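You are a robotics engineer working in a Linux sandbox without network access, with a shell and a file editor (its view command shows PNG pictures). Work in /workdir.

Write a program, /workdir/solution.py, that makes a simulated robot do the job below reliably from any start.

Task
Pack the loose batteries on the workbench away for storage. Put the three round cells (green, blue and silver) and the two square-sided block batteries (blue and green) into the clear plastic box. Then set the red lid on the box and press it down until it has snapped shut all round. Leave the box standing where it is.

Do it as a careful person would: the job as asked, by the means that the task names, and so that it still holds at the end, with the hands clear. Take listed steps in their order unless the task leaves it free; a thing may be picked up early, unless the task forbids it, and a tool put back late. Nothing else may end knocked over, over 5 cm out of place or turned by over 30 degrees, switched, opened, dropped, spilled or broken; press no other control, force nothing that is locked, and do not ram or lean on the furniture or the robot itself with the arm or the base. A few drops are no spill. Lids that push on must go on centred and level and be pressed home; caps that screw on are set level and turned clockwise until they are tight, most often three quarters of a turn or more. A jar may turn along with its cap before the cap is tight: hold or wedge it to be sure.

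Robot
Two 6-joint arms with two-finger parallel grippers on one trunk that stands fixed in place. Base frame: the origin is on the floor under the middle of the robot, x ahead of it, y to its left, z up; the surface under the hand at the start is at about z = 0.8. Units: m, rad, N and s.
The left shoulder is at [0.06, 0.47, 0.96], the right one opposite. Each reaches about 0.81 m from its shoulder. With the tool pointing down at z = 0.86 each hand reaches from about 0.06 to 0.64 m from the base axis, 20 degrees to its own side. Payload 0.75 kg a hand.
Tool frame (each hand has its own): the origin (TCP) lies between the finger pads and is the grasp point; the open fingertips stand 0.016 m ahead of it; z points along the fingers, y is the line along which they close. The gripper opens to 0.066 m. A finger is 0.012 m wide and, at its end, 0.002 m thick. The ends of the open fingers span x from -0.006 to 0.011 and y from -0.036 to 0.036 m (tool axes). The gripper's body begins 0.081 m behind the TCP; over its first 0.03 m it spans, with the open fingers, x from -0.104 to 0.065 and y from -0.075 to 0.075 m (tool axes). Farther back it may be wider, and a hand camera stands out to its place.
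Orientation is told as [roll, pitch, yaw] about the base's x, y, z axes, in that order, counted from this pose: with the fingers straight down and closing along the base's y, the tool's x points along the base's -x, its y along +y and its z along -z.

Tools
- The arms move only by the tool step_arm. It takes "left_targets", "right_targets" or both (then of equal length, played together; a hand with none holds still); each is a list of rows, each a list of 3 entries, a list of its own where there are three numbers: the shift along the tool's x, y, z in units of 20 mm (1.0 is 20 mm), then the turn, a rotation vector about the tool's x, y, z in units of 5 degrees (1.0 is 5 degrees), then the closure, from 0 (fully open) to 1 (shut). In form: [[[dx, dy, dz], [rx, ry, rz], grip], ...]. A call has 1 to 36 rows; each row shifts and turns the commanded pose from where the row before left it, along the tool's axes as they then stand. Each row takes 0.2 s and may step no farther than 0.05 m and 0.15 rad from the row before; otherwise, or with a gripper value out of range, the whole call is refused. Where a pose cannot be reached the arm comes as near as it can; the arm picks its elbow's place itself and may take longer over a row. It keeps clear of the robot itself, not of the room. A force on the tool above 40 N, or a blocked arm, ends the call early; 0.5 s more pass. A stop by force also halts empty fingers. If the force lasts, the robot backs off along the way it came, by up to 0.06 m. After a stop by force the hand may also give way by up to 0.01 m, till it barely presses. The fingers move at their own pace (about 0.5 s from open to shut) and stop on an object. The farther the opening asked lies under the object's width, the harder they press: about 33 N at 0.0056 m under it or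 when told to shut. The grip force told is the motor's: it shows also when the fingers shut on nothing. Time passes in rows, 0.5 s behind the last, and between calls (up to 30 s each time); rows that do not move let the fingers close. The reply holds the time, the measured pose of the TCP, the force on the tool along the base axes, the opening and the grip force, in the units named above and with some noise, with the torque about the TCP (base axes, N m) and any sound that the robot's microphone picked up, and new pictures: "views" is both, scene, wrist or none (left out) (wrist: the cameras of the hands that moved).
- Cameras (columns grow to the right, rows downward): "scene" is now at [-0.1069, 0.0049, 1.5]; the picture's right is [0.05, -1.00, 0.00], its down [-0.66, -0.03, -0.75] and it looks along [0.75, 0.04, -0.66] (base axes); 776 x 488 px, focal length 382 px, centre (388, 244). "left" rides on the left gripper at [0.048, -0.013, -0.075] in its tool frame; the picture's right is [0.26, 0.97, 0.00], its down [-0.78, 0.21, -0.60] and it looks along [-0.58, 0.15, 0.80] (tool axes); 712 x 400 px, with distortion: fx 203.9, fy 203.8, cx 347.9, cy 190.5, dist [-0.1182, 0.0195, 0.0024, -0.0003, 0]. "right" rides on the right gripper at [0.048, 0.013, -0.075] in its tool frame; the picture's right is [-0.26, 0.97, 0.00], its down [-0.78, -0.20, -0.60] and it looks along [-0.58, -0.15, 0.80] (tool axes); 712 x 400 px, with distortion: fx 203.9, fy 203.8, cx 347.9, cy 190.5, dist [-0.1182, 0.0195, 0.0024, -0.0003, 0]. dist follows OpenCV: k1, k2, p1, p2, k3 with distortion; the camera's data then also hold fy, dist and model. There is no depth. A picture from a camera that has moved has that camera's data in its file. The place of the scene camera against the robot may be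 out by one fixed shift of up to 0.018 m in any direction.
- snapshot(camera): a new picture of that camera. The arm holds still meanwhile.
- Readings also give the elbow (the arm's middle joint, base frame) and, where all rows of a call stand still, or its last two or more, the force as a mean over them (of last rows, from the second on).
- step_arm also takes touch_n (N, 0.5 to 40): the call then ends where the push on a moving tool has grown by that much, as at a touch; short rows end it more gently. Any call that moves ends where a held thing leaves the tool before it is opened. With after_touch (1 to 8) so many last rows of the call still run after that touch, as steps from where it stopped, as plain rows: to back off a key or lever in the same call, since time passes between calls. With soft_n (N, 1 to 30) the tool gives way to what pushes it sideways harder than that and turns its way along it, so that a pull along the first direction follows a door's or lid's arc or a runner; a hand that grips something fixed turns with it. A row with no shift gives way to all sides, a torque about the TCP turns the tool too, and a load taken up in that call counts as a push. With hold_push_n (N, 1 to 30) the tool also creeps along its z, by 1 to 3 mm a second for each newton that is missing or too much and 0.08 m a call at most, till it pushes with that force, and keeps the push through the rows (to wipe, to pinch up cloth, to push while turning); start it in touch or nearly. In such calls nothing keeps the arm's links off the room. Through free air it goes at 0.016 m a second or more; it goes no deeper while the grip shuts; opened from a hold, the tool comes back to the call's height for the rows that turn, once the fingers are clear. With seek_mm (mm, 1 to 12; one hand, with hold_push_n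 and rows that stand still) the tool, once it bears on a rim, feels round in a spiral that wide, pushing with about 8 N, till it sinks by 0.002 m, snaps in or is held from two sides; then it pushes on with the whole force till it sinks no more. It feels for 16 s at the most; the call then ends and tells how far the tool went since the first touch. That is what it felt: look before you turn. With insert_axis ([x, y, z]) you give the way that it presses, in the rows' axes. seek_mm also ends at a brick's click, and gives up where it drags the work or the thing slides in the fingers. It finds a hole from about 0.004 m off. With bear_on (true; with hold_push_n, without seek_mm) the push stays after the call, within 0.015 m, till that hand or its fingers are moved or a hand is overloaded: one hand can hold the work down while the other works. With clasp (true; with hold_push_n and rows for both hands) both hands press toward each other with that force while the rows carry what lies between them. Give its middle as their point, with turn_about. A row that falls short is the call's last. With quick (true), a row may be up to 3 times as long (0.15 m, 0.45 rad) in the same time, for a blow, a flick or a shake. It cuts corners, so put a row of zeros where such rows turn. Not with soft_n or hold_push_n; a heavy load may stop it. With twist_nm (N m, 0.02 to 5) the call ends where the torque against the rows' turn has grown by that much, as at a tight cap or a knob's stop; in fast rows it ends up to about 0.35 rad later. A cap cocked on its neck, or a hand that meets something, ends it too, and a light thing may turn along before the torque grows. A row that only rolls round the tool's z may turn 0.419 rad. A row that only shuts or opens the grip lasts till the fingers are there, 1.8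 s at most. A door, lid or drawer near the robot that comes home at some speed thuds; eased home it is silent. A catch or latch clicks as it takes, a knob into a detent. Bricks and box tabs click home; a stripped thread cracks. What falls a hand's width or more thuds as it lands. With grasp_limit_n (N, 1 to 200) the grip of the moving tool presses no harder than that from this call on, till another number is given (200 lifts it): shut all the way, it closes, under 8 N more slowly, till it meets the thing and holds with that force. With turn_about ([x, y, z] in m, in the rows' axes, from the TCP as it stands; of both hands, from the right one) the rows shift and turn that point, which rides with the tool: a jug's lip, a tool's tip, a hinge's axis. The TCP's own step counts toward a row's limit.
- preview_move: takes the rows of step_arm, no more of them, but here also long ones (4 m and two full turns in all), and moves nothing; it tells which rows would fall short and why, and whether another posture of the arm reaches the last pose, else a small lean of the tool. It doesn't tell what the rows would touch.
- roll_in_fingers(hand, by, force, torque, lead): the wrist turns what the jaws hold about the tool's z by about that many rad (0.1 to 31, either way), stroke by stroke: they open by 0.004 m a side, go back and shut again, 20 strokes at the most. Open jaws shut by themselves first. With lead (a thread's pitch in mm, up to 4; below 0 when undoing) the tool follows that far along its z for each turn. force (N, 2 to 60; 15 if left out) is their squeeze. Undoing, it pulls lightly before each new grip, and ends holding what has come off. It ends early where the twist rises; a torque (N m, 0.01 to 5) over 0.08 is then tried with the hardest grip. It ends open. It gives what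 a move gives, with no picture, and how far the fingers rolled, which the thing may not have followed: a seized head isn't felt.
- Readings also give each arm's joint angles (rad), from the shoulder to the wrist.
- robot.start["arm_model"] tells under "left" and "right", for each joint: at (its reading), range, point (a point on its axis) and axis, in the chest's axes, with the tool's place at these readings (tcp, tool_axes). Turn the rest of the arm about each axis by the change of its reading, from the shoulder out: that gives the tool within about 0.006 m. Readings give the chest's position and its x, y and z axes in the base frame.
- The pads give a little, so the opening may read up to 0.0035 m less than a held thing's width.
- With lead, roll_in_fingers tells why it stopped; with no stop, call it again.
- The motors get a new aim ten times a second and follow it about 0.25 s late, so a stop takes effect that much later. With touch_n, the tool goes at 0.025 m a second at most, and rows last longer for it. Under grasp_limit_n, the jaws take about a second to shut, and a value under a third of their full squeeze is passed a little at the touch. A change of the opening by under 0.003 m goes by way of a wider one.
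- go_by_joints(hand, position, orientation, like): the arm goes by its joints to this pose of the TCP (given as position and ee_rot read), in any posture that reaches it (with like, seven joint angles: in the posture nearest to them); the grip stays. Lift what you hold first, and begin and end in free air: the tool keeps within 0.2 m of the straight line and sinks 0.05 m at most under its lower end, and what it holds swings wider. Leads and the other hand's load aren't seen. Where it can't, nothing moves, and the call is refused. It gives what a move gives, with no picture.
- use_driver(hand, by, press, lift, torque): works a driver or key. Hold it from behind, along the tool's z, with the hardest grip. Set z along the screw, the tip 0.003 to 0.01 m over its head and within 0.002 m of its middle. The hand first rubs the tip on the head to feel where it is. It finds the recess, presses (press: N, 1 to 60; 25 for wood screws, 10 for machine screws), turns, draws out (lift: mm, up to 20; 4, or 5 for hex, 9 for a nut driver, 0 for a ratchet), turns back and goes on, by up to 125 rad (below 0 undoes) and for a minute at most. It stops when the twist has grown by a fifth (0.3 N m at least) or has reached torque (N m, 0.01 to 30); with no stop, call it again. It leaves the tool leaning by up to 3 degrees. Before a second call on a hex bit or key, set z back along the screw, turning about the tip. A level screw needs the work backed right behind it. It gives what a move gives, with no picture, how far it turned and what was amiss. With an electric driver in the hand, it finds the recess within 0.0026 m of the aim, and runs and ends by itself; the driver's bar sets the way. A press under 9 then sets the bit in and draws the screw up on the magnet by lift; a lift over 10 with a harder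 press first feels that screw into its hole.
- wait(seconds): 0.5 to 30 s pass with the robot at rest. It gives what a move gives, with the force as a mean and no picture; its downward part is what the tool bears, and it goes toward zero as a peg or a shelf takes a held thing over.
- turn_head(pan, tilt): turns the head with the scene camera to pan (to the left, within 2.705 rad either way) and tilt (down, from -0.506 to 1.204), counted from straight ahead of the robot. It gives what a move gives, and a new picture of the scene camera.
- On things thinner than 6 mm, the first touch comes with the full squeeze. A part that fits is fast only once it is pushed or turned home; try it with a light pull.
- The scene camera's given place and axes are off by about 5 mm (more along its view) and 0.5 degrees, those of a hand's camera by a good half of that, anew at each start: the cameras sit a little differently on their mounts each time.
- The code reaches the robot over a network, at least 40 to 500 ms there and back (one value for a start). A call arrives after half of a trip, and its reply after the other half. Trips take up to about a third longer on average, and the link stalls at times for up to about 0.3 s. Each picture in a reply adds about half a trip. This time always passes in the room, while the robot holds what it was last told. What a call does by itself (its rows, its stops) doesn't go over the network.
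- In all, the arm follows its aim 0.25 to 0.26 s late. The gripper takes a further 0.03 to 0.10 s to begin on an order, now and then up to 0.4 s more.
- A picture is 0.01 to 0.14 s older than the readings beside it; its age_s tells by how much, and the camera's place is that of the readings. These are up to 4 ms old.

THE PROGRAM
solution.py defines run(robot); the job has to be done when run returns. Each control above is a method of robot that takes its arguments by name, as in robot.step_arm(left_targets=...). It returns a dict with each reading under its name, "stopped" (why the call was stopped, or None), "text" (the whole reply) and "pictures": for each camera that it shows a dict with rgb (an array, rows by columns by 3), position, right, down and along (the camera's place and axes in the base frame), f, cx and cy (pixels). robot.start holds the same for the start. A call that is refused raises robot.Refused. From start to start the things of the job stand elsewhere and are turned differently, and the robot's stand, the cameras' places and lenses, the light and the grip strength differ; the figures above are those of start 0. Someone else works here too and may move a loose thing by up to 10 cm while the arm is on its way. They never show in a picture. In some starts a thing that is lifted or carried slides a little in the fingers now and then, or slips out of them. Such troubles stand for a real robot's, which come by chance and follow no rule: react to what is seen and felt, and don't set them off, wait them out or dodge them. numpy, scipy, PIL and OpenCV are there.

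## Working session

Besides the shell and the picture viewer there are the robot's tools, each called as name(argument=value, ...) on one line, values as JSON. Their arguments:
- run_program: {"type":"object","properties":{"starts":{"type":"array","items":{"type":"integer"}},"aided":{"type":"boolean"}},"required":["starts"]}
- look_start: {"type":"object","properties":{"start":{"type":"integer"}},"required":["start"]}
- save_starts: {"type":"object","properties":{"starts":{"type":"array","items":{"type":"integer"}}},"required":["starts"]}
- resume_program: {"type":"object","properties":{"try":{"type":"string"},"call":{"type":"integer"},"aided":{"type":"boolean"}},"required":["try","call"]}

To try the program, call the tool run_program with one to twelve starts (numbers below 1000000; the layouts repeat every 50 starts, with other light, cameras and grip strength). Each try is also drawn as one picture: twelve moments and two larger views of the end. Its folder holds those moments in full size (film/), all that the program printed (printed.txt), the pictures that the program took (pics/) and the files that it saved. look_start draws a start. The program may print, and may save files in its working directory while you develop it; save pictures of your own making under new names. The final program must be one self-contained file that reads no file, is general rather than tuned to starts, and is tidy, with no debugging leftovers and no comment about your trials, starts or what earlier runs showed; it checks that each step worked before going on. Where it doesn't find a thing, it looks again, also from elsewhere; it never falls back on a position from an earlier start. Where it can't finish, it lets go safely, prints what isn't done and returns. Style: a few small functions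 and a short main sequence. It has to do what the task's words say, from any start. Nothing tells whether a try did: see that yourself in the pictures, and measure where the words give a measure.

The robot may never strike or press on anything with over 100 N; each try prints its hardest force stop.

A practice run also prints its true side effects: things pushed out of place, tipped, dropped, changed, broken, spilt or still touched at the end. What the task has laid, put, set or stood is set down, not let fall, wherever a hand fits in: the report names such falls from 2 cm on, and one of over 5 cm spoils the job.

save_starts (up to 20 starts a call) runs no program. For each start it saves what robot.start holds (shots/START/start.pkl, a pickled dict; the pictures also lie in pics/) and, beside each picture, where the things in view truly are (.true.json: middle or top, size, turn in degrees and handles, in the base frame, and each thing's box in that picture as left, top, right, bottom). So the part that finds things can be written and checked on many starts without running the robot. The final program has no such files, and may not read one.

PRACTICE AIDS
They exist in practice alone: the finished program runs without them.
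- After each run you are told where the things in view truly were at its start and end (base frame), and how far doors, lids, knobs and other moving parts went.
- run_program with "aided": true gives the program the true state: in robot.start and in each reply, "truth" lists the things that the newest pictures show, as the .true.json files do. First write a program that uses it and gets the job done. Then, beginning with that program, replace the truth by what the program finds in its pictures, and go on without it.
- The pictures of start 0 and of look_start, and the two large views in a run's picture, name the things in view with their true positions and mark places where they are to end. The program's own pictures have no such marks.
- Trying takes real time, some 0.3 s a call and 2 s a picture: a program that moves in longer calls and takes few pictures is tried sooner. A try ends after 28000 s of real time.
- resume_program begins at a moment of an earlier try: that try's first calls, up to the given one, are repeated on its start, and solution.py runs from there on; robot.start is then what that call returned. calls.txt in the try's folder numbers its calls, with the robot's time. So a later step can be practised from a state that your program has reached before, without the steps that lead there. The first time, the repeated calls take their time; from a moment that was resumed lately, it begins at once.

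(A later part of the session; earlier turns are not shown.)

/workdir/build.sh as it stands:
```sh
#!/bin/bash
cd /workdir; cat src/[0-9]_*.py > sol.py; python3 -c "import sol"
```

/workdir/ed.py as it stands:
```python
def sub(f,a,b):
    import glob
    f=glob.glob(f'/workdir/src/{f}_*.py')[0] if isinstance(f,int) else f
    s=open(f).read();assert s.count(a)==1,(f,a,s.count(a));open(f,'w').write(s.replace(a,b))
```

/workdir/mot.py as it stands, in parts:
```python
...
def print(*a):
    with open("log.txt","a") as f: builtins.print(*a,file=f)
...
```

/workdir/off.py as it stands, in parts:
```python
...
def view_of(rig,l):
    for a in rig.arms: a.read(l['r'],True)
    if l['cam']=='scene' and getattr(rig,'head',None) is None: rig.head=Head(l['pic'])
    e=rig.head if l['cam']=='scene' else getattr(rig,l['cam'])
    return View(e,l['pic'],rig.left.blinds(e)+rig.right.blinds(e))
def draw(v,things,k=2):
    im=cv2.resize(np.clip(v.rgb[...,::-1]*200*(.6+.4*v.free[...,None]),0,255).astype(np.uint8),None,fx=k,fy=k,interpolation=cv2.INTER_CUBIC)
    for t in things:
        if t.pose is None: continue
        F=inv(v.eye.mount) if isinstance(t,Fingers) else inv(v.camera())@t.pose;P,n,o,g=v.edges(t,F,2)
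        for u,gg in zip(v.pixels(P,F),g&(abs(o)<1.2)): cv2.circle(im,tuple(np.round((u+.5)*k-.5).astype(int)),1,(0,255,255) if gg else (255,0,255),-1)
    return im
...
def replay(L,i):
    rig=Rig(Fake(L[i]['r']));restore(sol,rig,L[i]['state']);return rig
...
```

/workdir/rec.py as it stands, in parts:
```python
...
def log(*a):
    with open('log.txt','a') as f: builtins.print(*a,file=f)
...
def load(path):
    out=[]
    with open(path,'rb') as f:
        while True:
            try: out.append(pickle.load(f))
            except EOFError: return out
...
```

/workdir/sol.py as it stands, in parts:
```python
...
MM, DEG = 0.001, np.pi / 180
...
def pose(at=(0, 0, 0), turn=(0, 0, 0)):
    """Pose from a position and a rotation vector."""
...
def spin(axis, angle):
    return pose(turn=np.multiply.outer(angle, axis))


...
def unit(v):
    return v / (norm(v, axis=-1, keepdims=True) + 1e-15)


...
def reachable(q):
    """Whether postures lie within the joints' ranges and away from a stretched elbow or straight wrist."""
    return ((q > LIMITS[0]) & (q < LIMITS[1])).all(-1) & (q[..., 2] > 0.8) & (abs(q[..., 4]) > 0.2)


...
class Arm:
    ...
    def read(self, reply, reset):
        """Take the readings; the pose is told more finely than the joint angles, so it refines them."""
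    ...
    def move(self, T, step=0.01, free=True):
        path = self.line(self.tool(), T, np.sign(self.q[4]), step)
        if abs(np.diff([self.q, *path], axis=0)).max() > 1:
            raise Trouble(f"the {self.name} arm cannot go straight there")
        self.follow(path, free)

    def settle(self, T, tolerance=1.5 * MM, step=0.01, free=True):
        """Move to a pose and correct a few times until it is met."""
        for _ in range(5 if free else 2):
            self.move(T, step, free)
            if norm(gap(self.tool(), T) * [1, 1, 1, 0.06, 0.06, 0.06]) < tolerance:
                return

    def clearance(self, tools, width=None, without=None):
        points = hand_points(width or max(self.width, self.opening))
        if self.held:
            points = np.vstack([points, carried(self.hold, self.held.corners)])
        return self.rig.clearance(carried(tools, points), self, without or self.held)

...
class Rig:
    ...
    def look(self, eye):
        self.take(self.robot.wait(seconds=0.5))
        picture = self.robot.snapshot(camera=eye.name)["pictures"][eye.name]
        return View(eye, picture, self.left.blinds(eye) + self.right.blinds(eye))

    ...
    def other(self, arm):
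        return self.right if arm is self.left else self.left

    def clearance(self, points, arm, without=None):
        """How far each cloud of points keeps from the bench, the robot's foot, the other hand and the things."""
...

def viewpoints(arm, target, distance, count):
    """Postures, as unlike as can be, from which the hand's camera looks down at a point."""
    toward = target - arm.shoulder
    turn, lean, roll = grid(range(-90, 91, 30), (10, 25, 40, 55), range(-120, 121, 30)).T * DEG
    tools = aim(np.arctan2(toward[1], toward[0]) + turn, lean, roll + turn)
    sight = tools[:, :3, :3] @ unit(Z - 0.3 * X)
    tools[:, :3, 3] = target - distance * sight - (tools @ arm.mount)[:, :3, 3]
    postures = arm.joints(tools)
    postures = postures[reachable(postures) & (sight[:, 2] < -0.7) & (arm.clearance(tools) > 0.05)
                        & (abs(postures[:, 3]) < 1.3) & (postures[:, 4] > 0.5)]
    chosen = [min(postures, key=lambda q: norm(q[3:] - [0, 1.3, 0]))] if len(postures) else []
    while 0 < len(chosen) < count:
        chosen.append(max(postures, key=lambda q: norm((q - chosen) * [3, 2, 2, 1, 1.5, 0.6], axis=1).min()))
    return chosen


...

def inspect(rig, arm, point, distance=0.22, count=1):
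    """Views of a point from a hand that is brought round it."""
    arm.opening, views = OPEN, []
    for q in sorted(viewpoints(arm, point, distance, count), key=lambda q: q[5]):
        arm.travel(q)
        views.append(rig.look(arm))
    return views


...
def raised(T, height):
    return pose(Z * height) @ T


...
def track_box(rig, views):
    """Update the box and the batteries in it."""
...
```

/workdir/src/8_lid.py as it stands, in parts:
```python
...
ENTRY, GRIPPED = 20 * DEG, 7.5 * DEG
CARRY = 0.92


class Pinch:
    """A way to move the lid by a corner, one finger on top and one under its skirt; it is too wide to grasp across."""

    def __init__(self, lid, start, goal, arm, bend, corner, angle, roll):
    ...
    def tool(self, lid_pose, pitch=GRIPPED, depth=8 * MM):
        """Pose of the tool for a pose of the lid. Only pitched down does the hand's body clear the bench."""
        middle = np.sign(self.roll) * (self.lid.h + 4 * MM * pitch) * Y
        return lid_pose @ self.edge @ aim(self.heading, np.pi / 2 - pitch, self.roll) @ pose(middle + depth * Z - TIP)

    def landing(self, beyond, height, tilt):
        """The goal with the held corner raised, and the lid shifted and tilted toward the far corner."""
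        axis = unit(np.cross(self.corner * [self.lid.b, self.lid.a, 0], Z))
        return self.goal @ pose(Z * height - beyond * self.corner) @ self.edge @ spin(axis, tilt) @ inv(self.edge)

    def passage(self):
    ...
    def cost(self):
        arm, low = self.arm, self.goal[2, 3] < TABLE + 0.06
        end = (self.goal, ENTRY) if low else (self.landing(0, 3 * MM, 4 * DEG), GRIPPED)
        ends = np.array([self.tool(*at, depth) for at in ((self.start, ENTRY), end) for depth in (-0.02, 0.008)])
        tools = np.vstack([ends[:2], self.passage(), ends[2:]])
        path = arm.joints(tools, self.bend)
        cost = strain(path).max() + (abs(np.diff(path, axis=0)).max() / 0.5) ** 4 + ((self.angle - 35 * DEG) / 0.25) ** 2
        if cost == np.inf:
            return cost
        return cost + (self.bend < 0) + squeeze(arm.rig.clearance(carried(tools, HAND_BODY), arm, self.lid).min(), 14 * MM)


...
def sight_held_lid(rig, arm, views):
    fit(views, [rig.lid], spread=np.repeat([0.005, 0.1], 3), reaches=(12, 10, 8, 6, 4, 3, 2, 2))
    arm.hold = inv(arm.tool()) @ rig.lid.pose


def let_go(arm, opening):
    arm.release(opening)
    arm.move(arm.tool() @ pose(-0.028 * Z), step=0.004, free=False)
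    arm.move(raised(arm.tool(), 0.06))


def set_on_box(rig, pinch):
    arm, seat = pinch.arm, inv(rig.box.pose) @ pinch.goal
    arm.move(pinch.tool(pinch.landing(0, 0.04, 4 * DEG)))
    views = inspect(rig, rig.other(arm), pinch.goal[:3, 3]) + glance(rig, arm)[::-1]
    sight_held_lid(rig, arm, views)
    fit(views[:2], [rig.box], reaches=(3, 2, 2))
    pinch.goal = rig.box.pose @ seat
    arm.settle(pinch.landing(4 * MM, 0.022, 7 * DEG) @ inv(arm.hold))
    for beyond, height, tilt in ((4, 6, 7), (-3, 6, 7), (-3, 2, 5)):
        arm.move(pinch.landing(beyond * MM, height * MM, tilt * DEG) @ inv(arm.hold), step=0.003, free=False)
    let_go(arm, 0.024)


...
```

```bash
cd /workdir && cat > sh.py <<'E'
import sys,re
for l in open(f'runs/{sys.argv[1]}/log.txt'):
    l=l.rstrip()
    if l.startswith('    mv'): l=re.sub(r' q \[.*?\]','',l).split(' t ')[0]
    if l.startswith('#L'): l=re.sub(r' dish.*','',l)
    print(re.sub(r' +',' ',l)[:170])
E
python3 sh.py 023_start5; python3 - <<'E'
from off import *
import re
L=load('runs/023_start5/log.pkl');P=[int(x) for x in re.findall(r'fit pic (\d+) red',open('runs/023_start5/log.txt').read())];ims=[]
for i,j in ((P[0],P[0]+1),(P[1]-2,P[1]+1),(P[1]-1,P[1]+1),(len(L)-3,len(L)-1)):
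    rig=replay(L,j);v=view_of(rig,L[i]);ims.append(draw(v,[rig.lid,rig.box],1))
cv2.imwrite('v/a.png',np.vstack([np.hstack(ims[:2]),np.hstack(ims[2:])]))
E
```

```text
 mv 2 r [ 0.3205 -0.2884 0.9226] e [ 1.3 1.3 -0.1] [0.5 0.4 0.1] F [8.9, -2.2, -6.8] w 0.0359
 mv 3 r [ 0.3187 -0.2874 0.875 ] e [-0.5 2.4 2.3] [0.8 0.1 0.1] F [-2.1, 1.4, -4.8] w 0.0359
#L [201.6 12.1 20. ] dyaw -8.0 tilt 0 [0.842, 0.859] lid [0.36, -0.19, 0.85] -90.0 box [0.32, 0.008, 0.83] -82.0 0
 mv 5 r [ 0.3189 -0.2878 0.8728] e [-0.3 2. 0.1] [0.6 0.3 0. ] F [0.7, -1.4, -0.7] w 0.0359
#L [201.6 12.1 20. ] dyaw -8.0 tilt 0 [0.842, 0.859] lid [0.36, -0.19, 0.85] -90.0 box [0.32, 0.008, 0.83] -82.0 0
 fit pic 3 red lid by [ 0.2 -3.1 -0.7] [-0. -0. -0.] [ 0.3702 -0.1878 0.8492] yaw 90.2 tilt 0.0 ERR [10.2 2.2 -0.8] 0.2 tt 0 ['73/312']
 mv 9 r [ 0.3264 -0.2795 0.8584] e [-1.3 1.9 1.5] [ 0.4 -0. 0.2] F [-5.6, 0.9, 1.3] w 0.0359
#L [201.6 12.1 20. ] dyaw -8.0 tilt 0 [0.842, 0.859] lid [0.36, -0.19, 0.85] -90.0 box [0.32, 0.008, 0.83] -82.0 0
 mv 11 r [ 0.326 -0.2801 0.8569] e [-1.7 1.3 0.1] [0.3 0.3 0.3] F [-2.4, 1.7, 0.8] w 0.0359
#L [201.6 12.1 20. ] dyaw -8.0 tilt 0 [0.842, 0.859] lid [0.36, -0.19, 0.85] -90.0 box [0.32, 0.008, 0.83] -82.0 0
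 mv 13 r [ 0.3264 -0.2801 0.8571] e [-1.3 1.3 0.3] [0.4 0.3 0.2] F [-4.7, -0.8, 3.6] w 0.0359
#L [201.6 12.1 20. ] dyaw -8.0 tilt 0 [0.842, 0.859] lid [0.36, -0.19, 0.85] -90.0 box [0.32, 0.008, 0.83] -82.0 0
 mv 15 r [ 0.3265 -0.2802 0.8567] e [-1.2 1.3 -0.2] [0.4 0.4 0.1] F [-6.5, -0.1, -5.1] w 0.0359
#L [201.6 12.1 20. ] dyaw -8.0 tilt 0 [0.842, 0.859] lid [0.36, -0.19, 0.85] -90.0 box [0.32, 0.008, 0.83] -82.0 0
 mv 17 r [ 0.3271 -0.2805 0.8573] e [-0.6 0.9 0.4] [0.3 0.1 0.2] F [-5.0, 1.3, 2.0] w 0.0359
#L [201.6 12.1 20. ] dyaw -8.0 tilt 0 [0.842, 0.859] lid [0.36, -0.19, 0.85] -90.0 box [0.32, 0.008, 0.83] -82.0 0
 mv 19 r [ 0.3369 -0.2714 0.8551] e [2. 0.2 2.7] [ 0.3 -0.2 -0.4] F [0.8, -2.5, 6.3] w 0.0359
#L [201.6 12.1 20. ] dyaw -8.0 tilt 0 [0.842, 0.859] lid [0.36, -0.19, 0.85] -90.0 box [0.32, 0.008, 0.83] -82.0 0
 mv 21 r [ 0.3349 -0.2714 0.8534] e [0.1 0.1 1. ] [0.4 0.2 0.1] F [-2.7, 1.6, 2.9] w 0.0359
#L [201.6 12.1 20. ] dyaw -8.0 tilt 0 [0.842, 0.859] lid [0.36, -0.19, 0.85] -90.0 box [0.32, 0.008, 0.83] -82.0 0
 mv 23 r [ 0.3357 -0.2708 0.8548] e [0.8 0.6 1.4] [ 0.4 -0.1 0. ] F [-4.1, -0.1, 3.0] w 0.0179
#L [201.6 12.1 21. ] dyaw -8.0 tilt 1 [0.842, 0.861] lid [0.36, -0.19, 0.851] -90.0 box [0.32, 0.008, 0.83] -82.0 0
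 mv 25 r [ 0.3359 -0.2705 0.8548] e [0.2 0.4 0. ] [ 0.2 0.2 -0.1] F [-3.0, -3.4, -2.9] w 0.0177
#L [201.6 12.1 20. ] dyaw -8.0 tilt 0 [0.842, 0.859] lid [0.36, -0.19, 0.85] -90.0 box [0.32, 0.008, 0.83] -82.0 0
 mv 27 r [ 0.3344 -0.2699 0.9206] e [ 1.2 0.5 -0.8] [0.2 0.3 0. ] F [2.1, 1.2, -3.8] w 0.0166
#L [199.8 13.3 92. ] dyaw -8.0 tilt 2 [0.91, 0.934] lid [0.361, -0.188, 0.922] -90.0 box [0.32, 0.008, 0.83] -82.0 0
 mv 29 r [ 0.3346 -0.2699 0.9207] e [ 0.2 -0. 0.1] [-0.1 -0.1 -0.1] F [-1.5, -2.2, -4.1] w 0.0159
#L [199.9 14.3 92. ] dyaw -8.0 tilt 2 [0.91, 0.934] lid [0.362, -0.188, 0.922] -90.0 box [0.32, 0.008, 0.83] -82.0 0
 mv 31 r [ 0.3038 -0.0795 0.9214] e [ 0.5 -3.1 0. ] [-0.7 -0.1 -0.2] F [-1.2, -4.9, -4.1] w 0.0159
#L [ 1.8 -1.3 91. ] dyaw 0.0 tilt 2 [0.911, 0.932] lid [0.319, 0.006, 0.921] -82.0 box [0.32, 0.008, 0.83] -82.0 0
 mv 33 r [ 0.3038 -0.0768 0.9074] e [-0. -0.7 -1.7] [-0.6 -0. 0.1] F [-2.0, -0.3, -5.8] w 0.0159
#L [-1.1 -0.9 72. ] dyaw 0.0 tilt 2 [0.89, 0.914] lid [0.319, 0.009, 0.902] -82.0 box [0.32, 0.008, 0.83] -82.0 0
 mv 35 l [0.3189 0.0539 1.0016] e [-1. 1.8 -0. ] [ 0. -0.1 0.1] F [-0.6, 2.2, -0.9] w 0.066
 fit pic 19 red lid by [-1.5 0.7 1.5] [ 1.8 -1.3 0.1] [0.3271 0.0141 0.9029] yaw 98.5 tilt 1.9 ERR [ 7.1 5.1 -0.1] 0.5 tt 2 ['170/367', '61/85', '79/244']
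 fit pic 19 clear box by [-1.3 -1.2 0. ] [-0. 0. -0.2] [0.3264 0.0124 0.8298] yaw 98.1 tilt 0.0 ERR [ 6.4 4.4 -0.2] 0.1 tt 0 ['0/324', '65/315']
 mv 42 r [ 0.3081 -0.0731 0.8938] e [ 0.5 -0.4 0.6] [-0.2 -0.1 0.1] F [-2.0, -0.1, -2.8] w 0.0159
#L [-3.5 3.5 51. ] dyaw 0.0 tilt 7 [0.862, 0.901] lid [0.323, 0.012, 0.881] -82.0 box [0.32, 0.008, 0.83] -82.0 0
 mv 44 r [ 0.3108 -0.0709 0.8854] e [3.2 1.8 8.3] [ 0.4 -1.1 0.3] F [1.4, 2.0, 3.1] w 0.0159
#L [-4.8 8.8 43. ] dyaw -2.0 tilt 7 [0.854, 0.892] lid [0.328, 0.014, 0.873] -84.0 box [0.32, 0.008, 0.83] -82.0 0
 mv 46 r [ 0.3032 -0.0807 0.8764] e [ 1.6 -0.1 -0.7] [-0.3 0.1 -0. ] F [0.4, 1.2, -1.7] w 0.0159
#L [-0.6 3.1 39. ] dyaw -2.0 tilt 4 [0.856, 0.883] lid [0.321, 0.005, 0.869] -84.0 box [0.318, 0.004, 0.83] -82.0 0
 mv 48 r [ 0.3031 -0.0808 0.8742] e [1.8 0. 1.2] [-0.2 -0.1 0.1] F [0.9, 4.5, -1.9] w 0.0159
#L [ 0.4 3. 39. ] dyaw -2.0 tilt 2 [0.859, 0.88] lid [0.321, 0.004, 0.869] -84.0 box [0.318, 0.004, 0.83] -82.0 0
 mv 50 r [ 0.3045 -0.082 0.8734] e [ 1.4 -1.1 -0.9] [-0.3 -0. 0.1] F [-3.1, -2.2, -5.2] w 0.0239
#L [ 0.6 4. 37. ] dyaw -2.0 tilt 6 [0.854, 0.881] lid [0.322, 0.004, 0.867] -84.0 box [0.318, 0.004, 0.83] -82.0 0
 mv 52 r [ 0.2943 -0.1052 0.8823] e [2.3 0.8 1.8] [ 0.2 -0.2 0.1] F [-2.0, 0.2, -3.6] w 0.0239
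#L [ 0.6 4. 37. ] dyaw -2.0 tilt 6 [0.854, 0.881] lid [0.322, 0.004, 0.867] -84.0 box [0.318, 0.004, 0.83] -82.0 0
 mv 54 r [ 0.2966 -0.1066 0.9433] e [ 2.4 -1.4 1. ] [ 0.2 -0.3 -0.2] F [0.5, -1.3, 0.1] w 0.0239
#L end [ 0.6 4. 37. ] dyaw -2.0 tilt 6 [0.854, 0.881] lid [0.322, 0.004, 0.867] -84.0 box [0.318, 0.004, 0.83] -82.0 0
```

View /workdir/v/a.png

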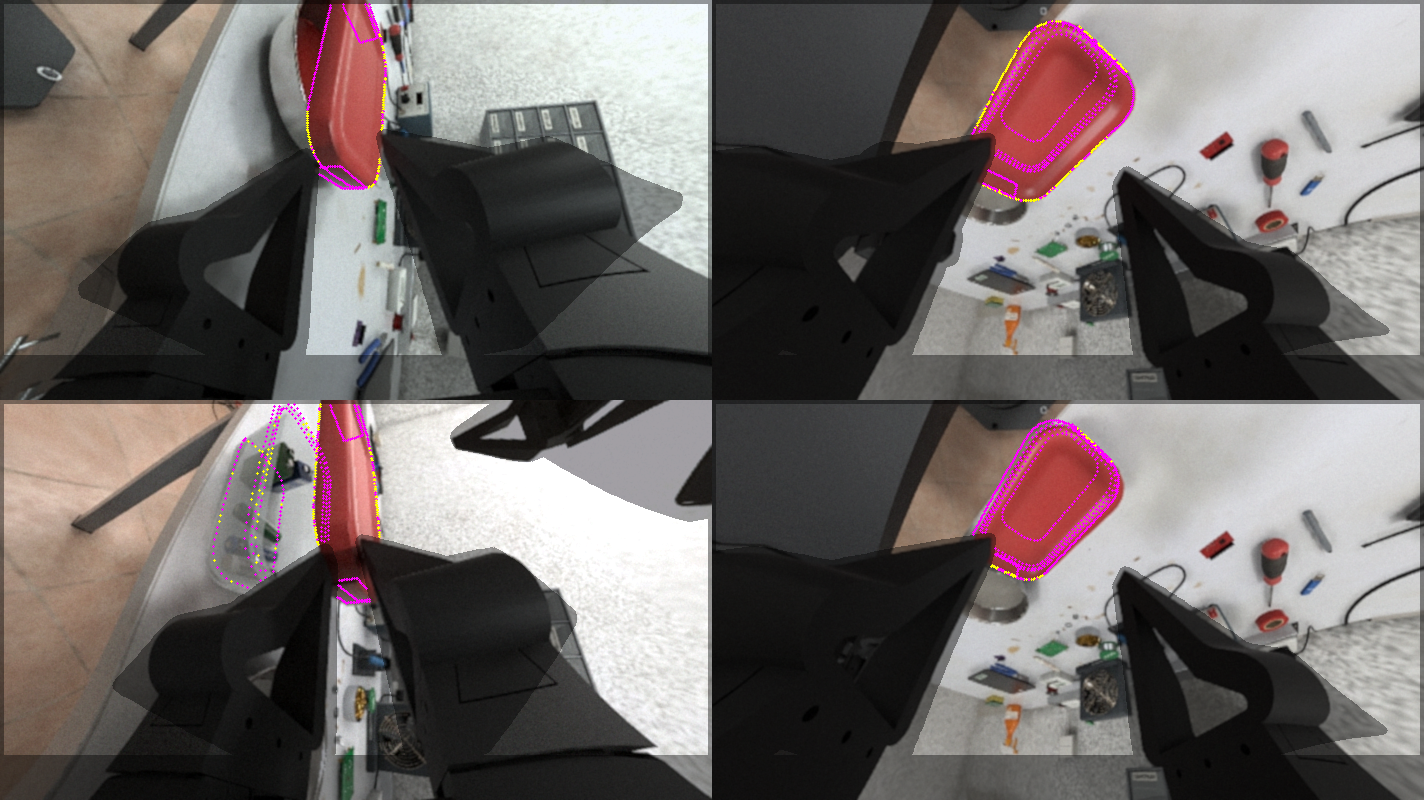

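```bash
cd /workdir && python3 - <<'E'
from off import *
L=load('runs/023_start5/log.pkl');ims=[]
for l in L:
    if l['n'] in (43,45,47,49,51,53): ims.append(cv2.resize(np.rot90(l['pic']['rgb'][0:260,170:430,::-1]),None,fx=2,fy=2,interpolation=cv2.INTER_CUBIC)[50:480])
cv2.imwrite('v/a.png',np.vstack([np.hstack(ims[:3]),np.hstack(ims[3:])]))
E
```

```text
(no output)
```

View /workdir/v/a.png

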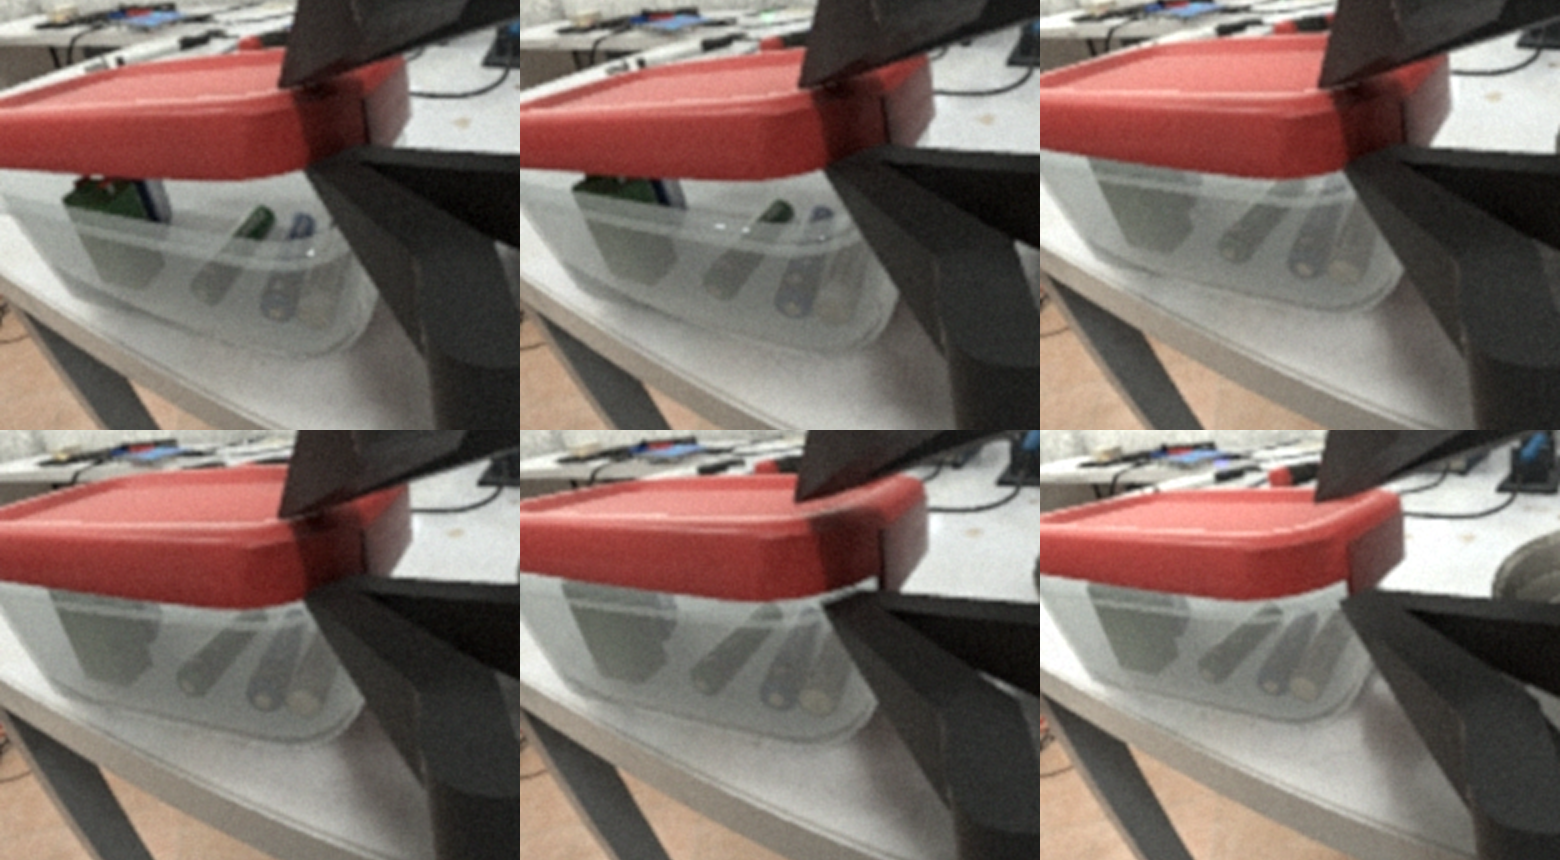

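```bash
cd /workdir && python3 - <<'E'
from ed import sub
sub(8,'''    def landing(self, beyond, height, tilt):
        """The goal with the held corner raised, and the lid shifted and tilted toward the far corner."""
        axis = unit(np.cross(self.corner * [self.lid.b, self.lid.a, 0], Z))
        return self.goal @ pose(Z * height - beyond * self.corner) @ self.edge @ spin(axis, tilt) @ inv(self.edge)
''','''    def landing(self, lengthwise, across, height, end_dip, side_dip):
        """The goal, shifted (mm) and dipped (degrees) away from the held corner, which is raised."""
        shift = Z * height - self.corner * [lengthwise, across, 0]
        dip = np.cross(self.corner * [end_dip, side_dip, 0], Z)
        return self.goal @ self.edge @ pose(shift * MM, dip * DEG) @ inv(self.edge)
''')
sub(8,'self.landing(0, 3 * MM, 4 * DEG)','self.landing(*LANDING[-1])')
sub(8,'CARRY = 0.92\n','''CARRY = 0.92

# The lid fits the rim within a millimetre, so it is hooked over the far end and then over the far side of the box.
LANDING = ((4, 4, 20, 3.5, 0), (4, 4, 13, 3.5, 0), (-2, 4, 13, 3.5, 0), (-3.5, 4, 3.5, 1, 5),
           (-4, -3.5, 3.5, 1, 5), (-4.5, -4.5, 3, 3.5, 1))
''')
s=open('src/8_lid.py').read()
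a=s.index('    arm.move(pinch.tool(pinch.landing(0, 0.04');b=s.index('    let_go(arm, 0.024)')
s=s[:a]+'''    arm.move(pinch.tool(pinch.landing(0, 0, 45, 2, 0)))
    views = inspect(rig, rig.other(arm), pinch.goal[:3, 3], dip=35 * DEG) + [rig.look(rig.head)]
    sight_held_lid(rig, arm, views + [rig.look(arm)])
    track_box(rig, views)
    pinch.goal = rig.box.pose @ seat
    first, *rest = (pinch.landing(*stage) @ inv(arm.hold) for stage in LANDING)
    arm.settle(first)
    for T in rest:
        arm.move(T, step=0.003, free=False)
'''+s[b:]
open('src/8_lid.py','w').write(s)
sub(6,'distance=0.22, count=1):','distance=0.22, count=1, dip=70 * DEG):')
sub(6,'distance, count), key','distance, count, dip), key')
sub(5,'distance, count):','distance, count, dip):')
sub(5,'''    postures = postures[reachable(postures) & (sight[:, 2] < -0.7) & (arm.clearance(tools) > 0.05)
                        & (abs(postures[:, 3]) < 1.3) & (postures[:, 4] > 0.5)]
    chosen = [min(postures, key=lambda q: norm(q[3:] - [0, 1.3, 0]))] if len(postures) else []
''','''    off = abs(np.arcsin(-sight[:, 2]) - dip)
    good = (reachable(postures) & (off < 25 * DEG) & (arm.clearance(tools) > 0.05)
            & (abs(postures[:, 3]) < 1.3) & (postures[:, 4] > 0.5))
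    postures = postures[good]
    chosen = list(postures[np.argsort(norm(postures[:, 3:] - [0, 1.3, 0], axis=1) + 3 * off[good])[:1]])
''')
E
./build.sh
```

```text
(no output)
```

resume_program(try="022_start5", call=221, aided=true)

```text
start 5: the program ran to its end; ended at 462 s after 69 calls; force stops 0; side effects: spares box was pushed out of place; parts dish was pushed out of place; picture: runs/024_start5/film.png
truly, at the start (base frame, m): green rechargeable cell middle [0.45, 0.15, 0.807], turned 0.0 degrees; clear spares box middle [0.317, 0.013, 0.83], turned -82.0 degrees; blue rechargeable cell middle [0.39, 0.15, 0.807], turned 0.0 degrees; silver rechargeable cell middle [0.33, 0.15, 0.807], turned 0.0 degrees; block battery middle [0.444, 0.0, 0.824], turned -56.0 degrees; block battery middle [0.418, -0.057, 0.824], turned -175.0 degrees; lid middle [0.36, -0.19, 0.85], turned -90.0 degrees; steel parts dish middle [0.36, -0.19, 0.821], turned -90.0 degrees; large nut middle [0.538, -0.14, 0.803], turned -90.0 degrees; large washer middle [0.553, -0.175, 0.801], turned -10.0 degrees; wing nut middle [0.558, -0.215, 0.807], turned -50.0 degrees; soldering iron cord middle [0.578, 0.005, 0.808]; brass wool tip cleaner middle [0.61, -0.165, 0.814], turned -90.0 degrees; circuit board with a cold joint middle [0.6, -0.28, 0.806], turned -84.0 degrees; red spare board middle [0.55, 0.145, 0.804], turned -79.0 degrees; soldering iron middle [0.7, -0.085, 0.838], turned 90.0 degrees
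truly, at the end (base frame, m): green rechargeable cell middle [0.271, 0.195, 0.811], turned -73.0 degrees; clear spares box middle [0.267, 0.204, 0.83], turned -72.0 degrees; blue rechargeable cell middle [0.278, 0.169, 0.811], turned -60.0 degrees; silver rechargeable cell middle [0.285, 0.154, 0.811], turned 113.0 degrees; block battery middle [0.263, 0.255, 0.828], turned 50.0 degrees; block battery middle [0.241, 0.234, 0.828], turned 108.0 degrees; lid middle [0.304, -0.036, 0.831], turned -112.0 degrees; steel parts dish middle [0.321, 0.086, 0.842], turned -31.0 degrees; black spare board middle [0.545, 0.455, 0.804], turned -116.0 degrees; soldering iron cord middle [0.578, 0.005, 0.808]; brass wool tip cleaner middle [0.61, -0.165, 0.814], turned -90.0 degrees; circuit board with a cold joint middle [0.6, -0.28, 0.806], turned -84.0 degrees; red spare board middle [0.55, 0.145, 0.804], turned -79.0 degrees; marker pen middle [0.61, 0.38, 0.809], turned -20.0 degrees; soldering iron middle [0.7, -0.085, 0.838], turned 90.0 degrees; solder reel middle [0.695, -0.165, 0.813], turned -77.0 degrees
truly, parts that move: parts scale tare button slides from 0 (shut) to 2 (open) mm: -0 at the start, -0 to -0 on the way, -0 at the end; heat dial turns from -125 (shut) to 125 (open) degrees: -125 at the start, -125 to -125 on the way, -125 at the end; soldering station switch turns from -10 (shut) to 10 (open) degrees: -10 at the start, -10 to -10 on the way, -10 at the end
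```

resume_program(try="022_start3", call=221, aided=true)

```text
start 3: the program crashed; ended at 494 s after 79 calls; force stops 0; side effects: none; picture: runs/025_start3/film.png
truly, at the start (base frame, m): green rechargeable cell middle [0.4, 0.2, 0.807], turned 0.0 degrees; clear spares box middle [0.28, 0.025, 0.83], turned 4.0 degrees; blue rechargeable cell middle [0.34, 0.2, 0.807], turned 0.0 degrees; silver rechargeable cell middle [0.28, 0.2, 0.807], turned 0.0 degrees; block battery middle [0.37, 0.131, 0.824], turned -96.0 degrees; block battery middle [0.419, 0.018, 0.824], turned -156.0 degrees; lid middle [0.31, -0.14, 0.85], turned -90.0 degrees; steel parts dish middle [0.31, -0.14, 0.821], turned -90.0 degrees; soldering iron cord middle [0.528, 0.055, 0.808]; brass wool tip cleaner middle [0.56, -0.115, 0.814], turned -90.0 degrees; red spare board middle [0.5, 0.195, 0.804], turned -79.0 degrees; circuit board with a cold joint middle [0.55, -0.23, 0.806], turned -84.0 degrees; soldering iron middle [0.65, -0.035, 0.838], turned 90.0 degrees; solder reel middle [0.645, -0.115, 0.813], turned -77.0 degrees; touch stylus middle [0.581, 0.331, 0.804], turned 104.0 degrees; heat dial middle [0.63, 0.1, 0.83], turned to -125.0 degrees (shut -125.0, open 125.0)
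truly, at the end (base frame, m): green rechargeable cell middle [0.295, 0.027, 0.811], turned -7.0 degrees; clear spares box middle [0.283, 0.029, 0.83], turned 2.0 degrees; blue rechargeable cell middle [0.316, 0.03, 0.811], turned 2.0 degrees; silver rechargeable cell middle [0.336, 0.03, 0.811], turned 0.0 degrees; block battery middle [0.232, 0.027, 0.828], turned -87.0 degrees; block battery middle [0.255, 0.03, 0.828], turned 91.0 degrees; lid middle [0.31, -0.135, 0.85], turned -60.0 degrees; steel parts dish middle [0.31, -0.14, 0.821], turned -90.0 degrees; large nut middle [0.488, -0.09, 0.803], turned -90.0 degrees; circuit board with a cold joint middle [0.55, -0.23, 0.806], turned -84.0 degrees; purple spare board middle [0.495, -0.405, 0.804], turned -113.0 degrees; brass wool tip cleaner middle [0.56, -0.115, 0.814], turned -90.0 degrees; black spare board middle [0.495, 0.505, 0.804], turned -116.0 degrees; flux pen middle [0.604, -0.313, 0.807], turned -97.0 degrees; marker pen middle [0.56, 0.43, 0.809], turned -20.0 degrees; solder reel middle [0.645, -0.115, 0.813], turned -77.0 degrees
truly, parts that move: heat dial turns from -125 (shut) to 125 (open) degrees: -125 at the start, -125 to -125 on the way, -125 at the end; fan rotor turns from 0 (shut) to 360 (open) degrees: -0 at the start, -0 to -0 on the way, -0 at the end
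Traceback (most recent call last):
  File "solution.py", line 7, in run
    sol.move_lid(rig)
    ~~~~~~~~~~~~^^^^^
  File "/workdir/sol.py", line 1134, in move_lid
    take_lid(rig, pinch)
    ~~~~~~~~^^^^^^^^^^^^
  File "/workdir/sol.py", line 1102, in take_lid
    arm.move(pinch.passage()[0], step=0.006)
    ~~~~~~~~^^^^^^^^^^^^^^^^^^^^^^^^^^^^^^^^
  File "/workdir/sol.py", line 246, in move
    self.follow(path, free)
    ~~~~~~~~~~~^^^^^^^^^^^^
  File "/workdir/drv_lid.py", line 12, in follow
    old(self,*a,**k)
    ~~~^^^^^^^^^^^^^
  File "/workdir/rec.py", line 36, in follow
    try: old(self,path,free,pause,**k)
         ~~~^^^^^^^^^^^^^^^^^^^^^^^^^^
  File "/workdir/sol.py", line 213, in follow
    self.rig.take(self.rig.robot.step_arm(**{self.name + "_targets": rows[i:i + 36]}, **options))
    ~~~~~~~~~~~~~^^^^^^^^^^^^^^^^^^^^^^^^^^^^^^^^^^^^^^^^^^^^^^^^^^^^^^^^^^^^^^^^^^^^^^^^^^^^^^^^
  File "/workdir/sol.py", line 723, in take
    raise Trouble(f"the {lost.name} slipped out of the fingers")
sol.Trouble: the red lid slipped out of the fingers
```

```bash
cd /workdir && python3 sh.py 024_start5 | uniq | awk '!/^#L/ || $0!=p {print} /^#L/{p=$0}' | sed -n '4,24p'; echo; python3 sh.py 025_start3 | awk '!/^#L/ || $0!=p {print} /^#L/{p=$0}' | sed 's/ box \[.*//' | cut -c1-125
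```

```text
 mv 5 r [ 0.3174 -0.288 0.8714] e [-1.8 1.8 -1.3] [0.2 0.6 0.3] F [-5.0, 0.2, -1.3] w 0.0359
 fit pic 3 red lid by [-1.3 -3. -0.1] [-0. 0. 0.] [ 0.3687 -0.1877 0.8498] yaw 90.2 tilt 0.0 ERR [ 8.7 2.3 -0.2] 0.2 tt 0 ['79/311']
 mv 9 r [ 0.3249 -0.2801 0.8588] e [-1.3 1.3 1.3] [0.4 0.1 0.2] F [-2.5, -1.1, 6.0] w 0.0359
 mv 11 r [ 0.3253 -0.28 0.8588] e [-0.9 1.4 1.3] [ 0.4 -0.1 0.2] F [-4.4, -1.2, 7.6] w 0.0359
 mv 13 r [ 0.3252 -0.2805 0.8576] e [-0.9 0.9 0.1] [0.2 0.2 0.2] F [-2.5, -0.7, 1.7] w 0.0359
 mv 15 r [ 0.3321 -0.2705 0.8508] e [-1.2 1. -2.2] [0.1 0.6 0.1] F [-4.7, 1.6, -1.8] w 0.0359
 mv 17 r [ 0.333 -0.2701 0.8526] e [-0.3 1.3 -0.4] [0.2 0.1 0.2] F [-2.3, -1.5, 2.9] w 0.0359
 mv 19 r [ 0.3339 -0.2686 0.8544] e [0.9 1.5 1.8] [ 0.5 -0.1 -0.3] F [-3.6, -3.4, -1.3] w 0.0177
#L [201.6 12.1 21. ] dyaw -8.0 tilt 1 [0.842, 0.86] lid [0.36, -0.19, 0.851] -90.0 box [0.32, 0.008, 0.83] -82.0 0
 mv 21 r [ 0.3342 -0.2682 0.8548] e [0.3 0.4 0.4] [ 0. -0. -0.] F [-3.6, -4.3, 2.4] w 0.0177
#L [201.6 12.1 20. ] dyaw -8.0 tilt 0 [0.842, 0.859] lid [0.36, -0.19, 0.85] -90.0 box [0.32, 0.008, 0.83] -82.0 0
 mv 23 r [ 0.3347 -0.2696 0.9236] e [1.4 0.8 2.2] [ 0.3 -0.5 -0.1] F [2.0, 0.7, 6.1] w 0.0161
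#L [201.1 15.2 92. ] dyaw -8.0 tilt 0 [0.913, 0.931] lid [0.363, -0.189, 0.922] -90.0 box [0.32, 0.008, 0.83] -82.0 0
 mv 25 r [ 0.3347 -0.2696 0.9237] e [-0. -0. 0.1] [ 0.1 -0. -0.1] F [-1.0, -2.5, 0.0] w 0.0156
#L [201.1 15.2 92. ] dyaw -8.0 tilt 0 [0.914, 0.931] lid [0.363, -0.189, 0.922] -90.0 box [0.32, 0.008, 0.83] -82.0 0
 mv 27 r [ 0.3037 -0.0787 0.9188] e [ 0.3 -2.2 -2.6] [-0.7 -0.1 0.2] F [-3.8, -6.1, -1.5] w 0.0156
#L [ 2.1 0.7 85. ] dyaw 0.0 tilt 2 [0.904, 0.926] lid [0.321, 0.006, 0.915] -82.0 box [0.32, 0.008, 0.83] -82.0 0
 mv 29 r [ 0.3036 -0.0764 0.9146] e [ 0.4 -0.3 0.5] [-0.4 -0.1 0.3] F [-1.8, 0.1, -2.7] w 0.0156
#L [ 0. 0. 78.] dyaw 0.0 tilt 3 [0.895, 0.922] lid [0.32, 0.008, 0.908] -82.0 box [0.32, 0.008, 0.83] -82.0 0
 mv 31 l [0.3004 0.0826 0.9894] e [-2.6 1.7 1.9] [ 0. -0. -0.] F [-4.8, 8.9, -5.5] w 0.066
 fit pic 17 red lid by [ 0.6 0. -2.1] [-0.7 0. 0.3] [0.3289 0.0135 0.9076] yaw 98.8 tilt 3.1 ERR [ 7.9 5.5 -0.4] 0.8 tt 3 ['144/358', '50/73', '77/250']

 mv 3 r [ 0.3569 -0.2478 0.9226] e [-0. 0.1 -0.1] [0.4 0.1 0.1] F [3.4, -1.5, -1.7] w 0.036
 mv 4 r [ 0.3553 -0.247 0.8742] e [-1.6 1. 1.5] [0.4 0.3 0.3] F [-3.2, -1.8, -0.1] w 0.036
#L [ 21.1 -169.8 20. ] dyaw 88.0 tilt 0 [0.842, 0.859] lid [0.31, -0.14, 0.85] -90.0
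 fit pic 2 red lid by [ 1.9 0. -2.7] [0. 0. 0.] [ 0.3148 -0.1392 0.8472] yaw 90.1 tilt 0.0 ERR [ 4.8 0.8 -2.8] 0.1 tt 0 ['2/3
 mv 8 r [ 0.3523 -0.2341 0.856 ] e [0.1 1.4 1.1] [ 0.3 0.3 -0. ] F [6.2, 0.3, -4.5] w 0.036
 mv 10 r [ 0.3523 -0.2338 0.8561] e [0.1 1.7 1.2] [0.4 0. 0.1] F [2.7, -1.4, -2.0] w 0.036
 mv 12 r [ 0.3522 -0.2337 0.8561] e [0. 1.8 1.2] [ 0.4 -0.1 0.1] F [2.1, 0.3, -1.5] w 0.036
 mv 14 r [ 0.3522 -0.2337 0.8561] e [0. 1.8 1.2] [ 0.4 -0.1 0.1] F [2.6, 0.5, -1.6] w 0.036
 mv 16 r [ 0.3522 -0.2338 0.8561] e [0. 1.7 1.2] [ 0.4 -0.2 0.1] F [2.0, -0.5, -1.0] w 0.036
 mv 18 r [ 0.3451 -0.2245 0.8514] e [-1.3 0.3 1. ] [ 0.2 -0. 0.2] F [-5.1, -1.0, -0.2] w 0.036
 mv 20 r [ 0.3456 -0.224 0.8516] e [-0.8 0.8 1.2] [ 0.3 -0.1 0.1] F [-4.6, -0.2, -0.7] w 0.036
 mv 22 r [ 0.3456 -0.2229 0.8538] e [0. 1.1 2.1] [ 0.7 -0.3 0.1] F [3.6, 0.5, -0.4] w 0.0186
#L [ 21.1 -169.8 21. ] dyaw 88.0 tilt 0 [0.842, 0.86] lid [0.31, -0.14, 0.851] -90.0
 mv 24 r [ 0.3454 -0.2226 0.8542] e [-0.2 0.3 0.4] [0.1 0.1 0. ] F [-0.5, -0.2, -0.7] w 0.0183
#L [ 21.1 -169.8 20. ] dyaw 88.0 tilt 0 [0.842, 0.859] lid [0.31, -0.14, 0.85] -90.0
 mv 26 r [ 0.3453 -0.2263 0.9218] e [-0.4 0.6 0.4] [-0. -0.3 0.2] F [-3.2, -0.4, -2.3] w 0.0165
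#L [ 21.1 -170.8 87. ] dyaw 88.0 tilt 3 [0.903, 0.93] lid [0.31, -0.141, 0.917] -90.0
 mv 28 r [ 0.3452 -0.2262 0.922 ] e [-0.1 0.1 0.2] [0. 0. 0.] F [2.5, 1.1, -3.0] w 0.0157
#L [ 20.1 -170.8 87. ] dyaw 88.0 tilt 3 [0.903, 0.931] lid [0.309, -0.141, 0.917] -90.0
 mv 30 r [ 0.3857 -0.1983 0.9207] e [ 0.6 0.5 -0.6] [ 0. -0.2 -0.2] F [2.0, -0.1, -1.8] w 0.0157
#L [ 24. -170.9 80. ] dyaw -63.0 tilt 7 [0.89, 0.929] lid [0.313, -0.141, 0.91] -61.0
 fit pic 16 red lid by [-0.2 -0.6 -3.9] [-5.6 1.9 0.2] [ 0.3136 -0.139 0.9153] yaw 120.2 tilt 5.9 ERR [0.6 2. 5.3] 1.2 tt 7 [
 mv 36 r [ 0.3858 -0.1985 0.9208] e [-0. -0.2 -0. ] [-0.1 -0.1 0.1] F [-0.3, -0.2, -1.3] w 0.0162
 mv 38 r [ 0.3851 -0.1986 0.8795] e [ 0. 0.2 -0.2] [-0.3 -0. -0.1] F [-1.3, 1.0, -1.3] w 0.0162
#L [ 23.1 -169.9 42. ] dyaw -63.0 tilt 7 [0.854, 0.889] lid [0.312, -0.14, 0.872] -61.0
 mv 40 r [ 0.384 -0.1968 0.8555] e [1.1 0.6 1.9] [ 0.2 -0. -0.2] F [-12.3, -4.9, 1.4] w 0.0171
#L [ 21.1 -168.8 20. ] dyaw -63.0 tilt 0 [0.842, 0.859] lid [0.31, -0.139, 0.85] -61.0
 mv 42 r [ 0.3841 -0.1966 0.8557] e [0.1 0.2 0.2] [-0.1 -0.1 -0. ] F [-5.8, -2.4, -0.6] w 0.036
 mv 44 r [ 0.406 -0.2107 0.8618] e [-0.4 0.4 -2.8] [ 0.3 -0.1 0.1] F [9.2, 2.4, -3.2] w 0.036
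 mv 46 r [ 0.4064 -0.2105 0.9217] e [ 0.4 0.2 -0.2] [ 0.1 -0.3 0.1] F [-5.5, -1.3, -0.6] w 0.036
 mv 47 r [ 0.3304 -0.5238 1.0506] e [ 0.7 -3. -1. ] [ 0.9 -0.4 -0.5] F [6.1, -3.4, 7.6] w 0.036
 mv 48 r [ 0.2941 -0.1498 0.9938] e [ 2. -2.7 2. ] [ 0. -0.8 -0.2] F [-1.3, -3.4, -2.5] w 0.0661
 fit pic 23 red lid by [0. 0.4 0. ] [-0. -0. -0.7] [ 0.3114 -0.1388 0.8499] yaw 119.3 tilt 0.0 ERR [ 1.4 0.2 -0.1] 0.3 tt 0 [
 fit pic 23 red lid by [-1.5 0.4 0. ] [-0. -0. -0.8] [ 0.3114 -0.1388 0.8499] yaw 119.3 tilt 0.0 ERR [ 1.4 0.2 -0.1] 0.3 tt 0
 loc 52 pic 23 red lid True 0.41 [ 0.3114 -0.1388 0.8499] yaw 119.3 tilt 0.0 ERR [ 1.4 0.2 -0.1] 0.3 tt 0 ['170/306', '30/83'
 mv 54 r [ 0.3027 -0.2509 0.9256] e [-0.6 1.5 2.9] [ 0.4 -0.2 0.5] F [-3.2, 2.0, 0.7] w 0.036
 mv 55 r [ 0.3037 -0.2501 0.8744] e [0.3 2.3 1.7] [0.4 0.7 0.3] F [0.4, -1.2, -1.0] w 0.036
 mv 57 r [ 0.3032 -0.2506 0.873 ] e [-0.2 1.8 0.3] [0.5 0.3 0.1] F [1.7, -1.4, -0.4] w 0.036
 fit pic 26 red lid by [0. 0. 0.] [0. 0. 0.] [ 0.3114 -0.1388 0.8499] yaw 119.3 tilt 0.0 ERR [ 1.4 0.2 -0.1] 0.3 tt 0 ['0/368
 mv 61 r [ 0.3061 -0.237 0.8591] e [-0.8 1.8 1.5] [0.4 0.5 0. ] F [-2.4, -2.8, 0.3] w 0.036
 mv 63 r [ 0.3059 -0.2374 0.8577] e [-1.1 1.4 0.2] [0.4 0.3 0. ] F [-1.3, 0.3, -4.5] w 0.036
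 mv 65 r [ 0.3062 -0.2375 0.8582] e [-0.8 1.4 0.7] [0.4 0.3 0.1] F [-2.2, -0.3, -1.4] w 0.036
 mv 67 r [ 0.3071 -0.2379 0.8586] e [0.2 0.9 1.1] [ 0.4 0.2 -0. ] F [1.7, 0.6, -6.1] w 0.036
 mv 69 r [ 0.3071 -0.2384 0.8579] e [0.1 0.4 0.4] [ 0.2 0.2 -0. ] F [1.4, 0.2, -1.0] w 0.036
 mv 71 r [ 0.3089 -0.2262 0.8537] e [-1.2 0.8 0.6] [0. 0.3 0.1] F [-2.3, 0.3, -3.1] w 0.036
 mv 73 r [ 0.3092 -0.2265 0.8547] e [-0.8 0.5 1.6] [0.2 0.1 0.1] F [-2.6, -1.6, 3.5] w 0.036
 mv 75 r [ 0.309 -0.226 0.8559] e [-0.2 0.5 1.1] [0.4 0.3 0. ] F [-1.8, -1.7, -0.5] w 0.0145
#L [ 20.2 -167.8 22. ] dyaw -62.0 tilt 1 [0.841, 0.862] lid [0.309, -0.138, 0.852] -60.0
 mv 77 r [ 0.3094 -0.2249 0.8576] e [0.3 1.1 1.7] [0.4 0. 0. ] F [-0.3, -1.4, 0.5] w 0.011
#L [ 20.2 -165.8 21. ] dyaw -62.0 tilt 0 [0.842, 0.86] lid [0.309, -0.136, 0.851] -60.0
 mv 79 r [ 0.3101 -0.2285 0.9246] e [0.7 0.9 3.3] [ 0.4 -0.5 0.1] F [-0.3, -0.9, 5.1] w 0.0
```

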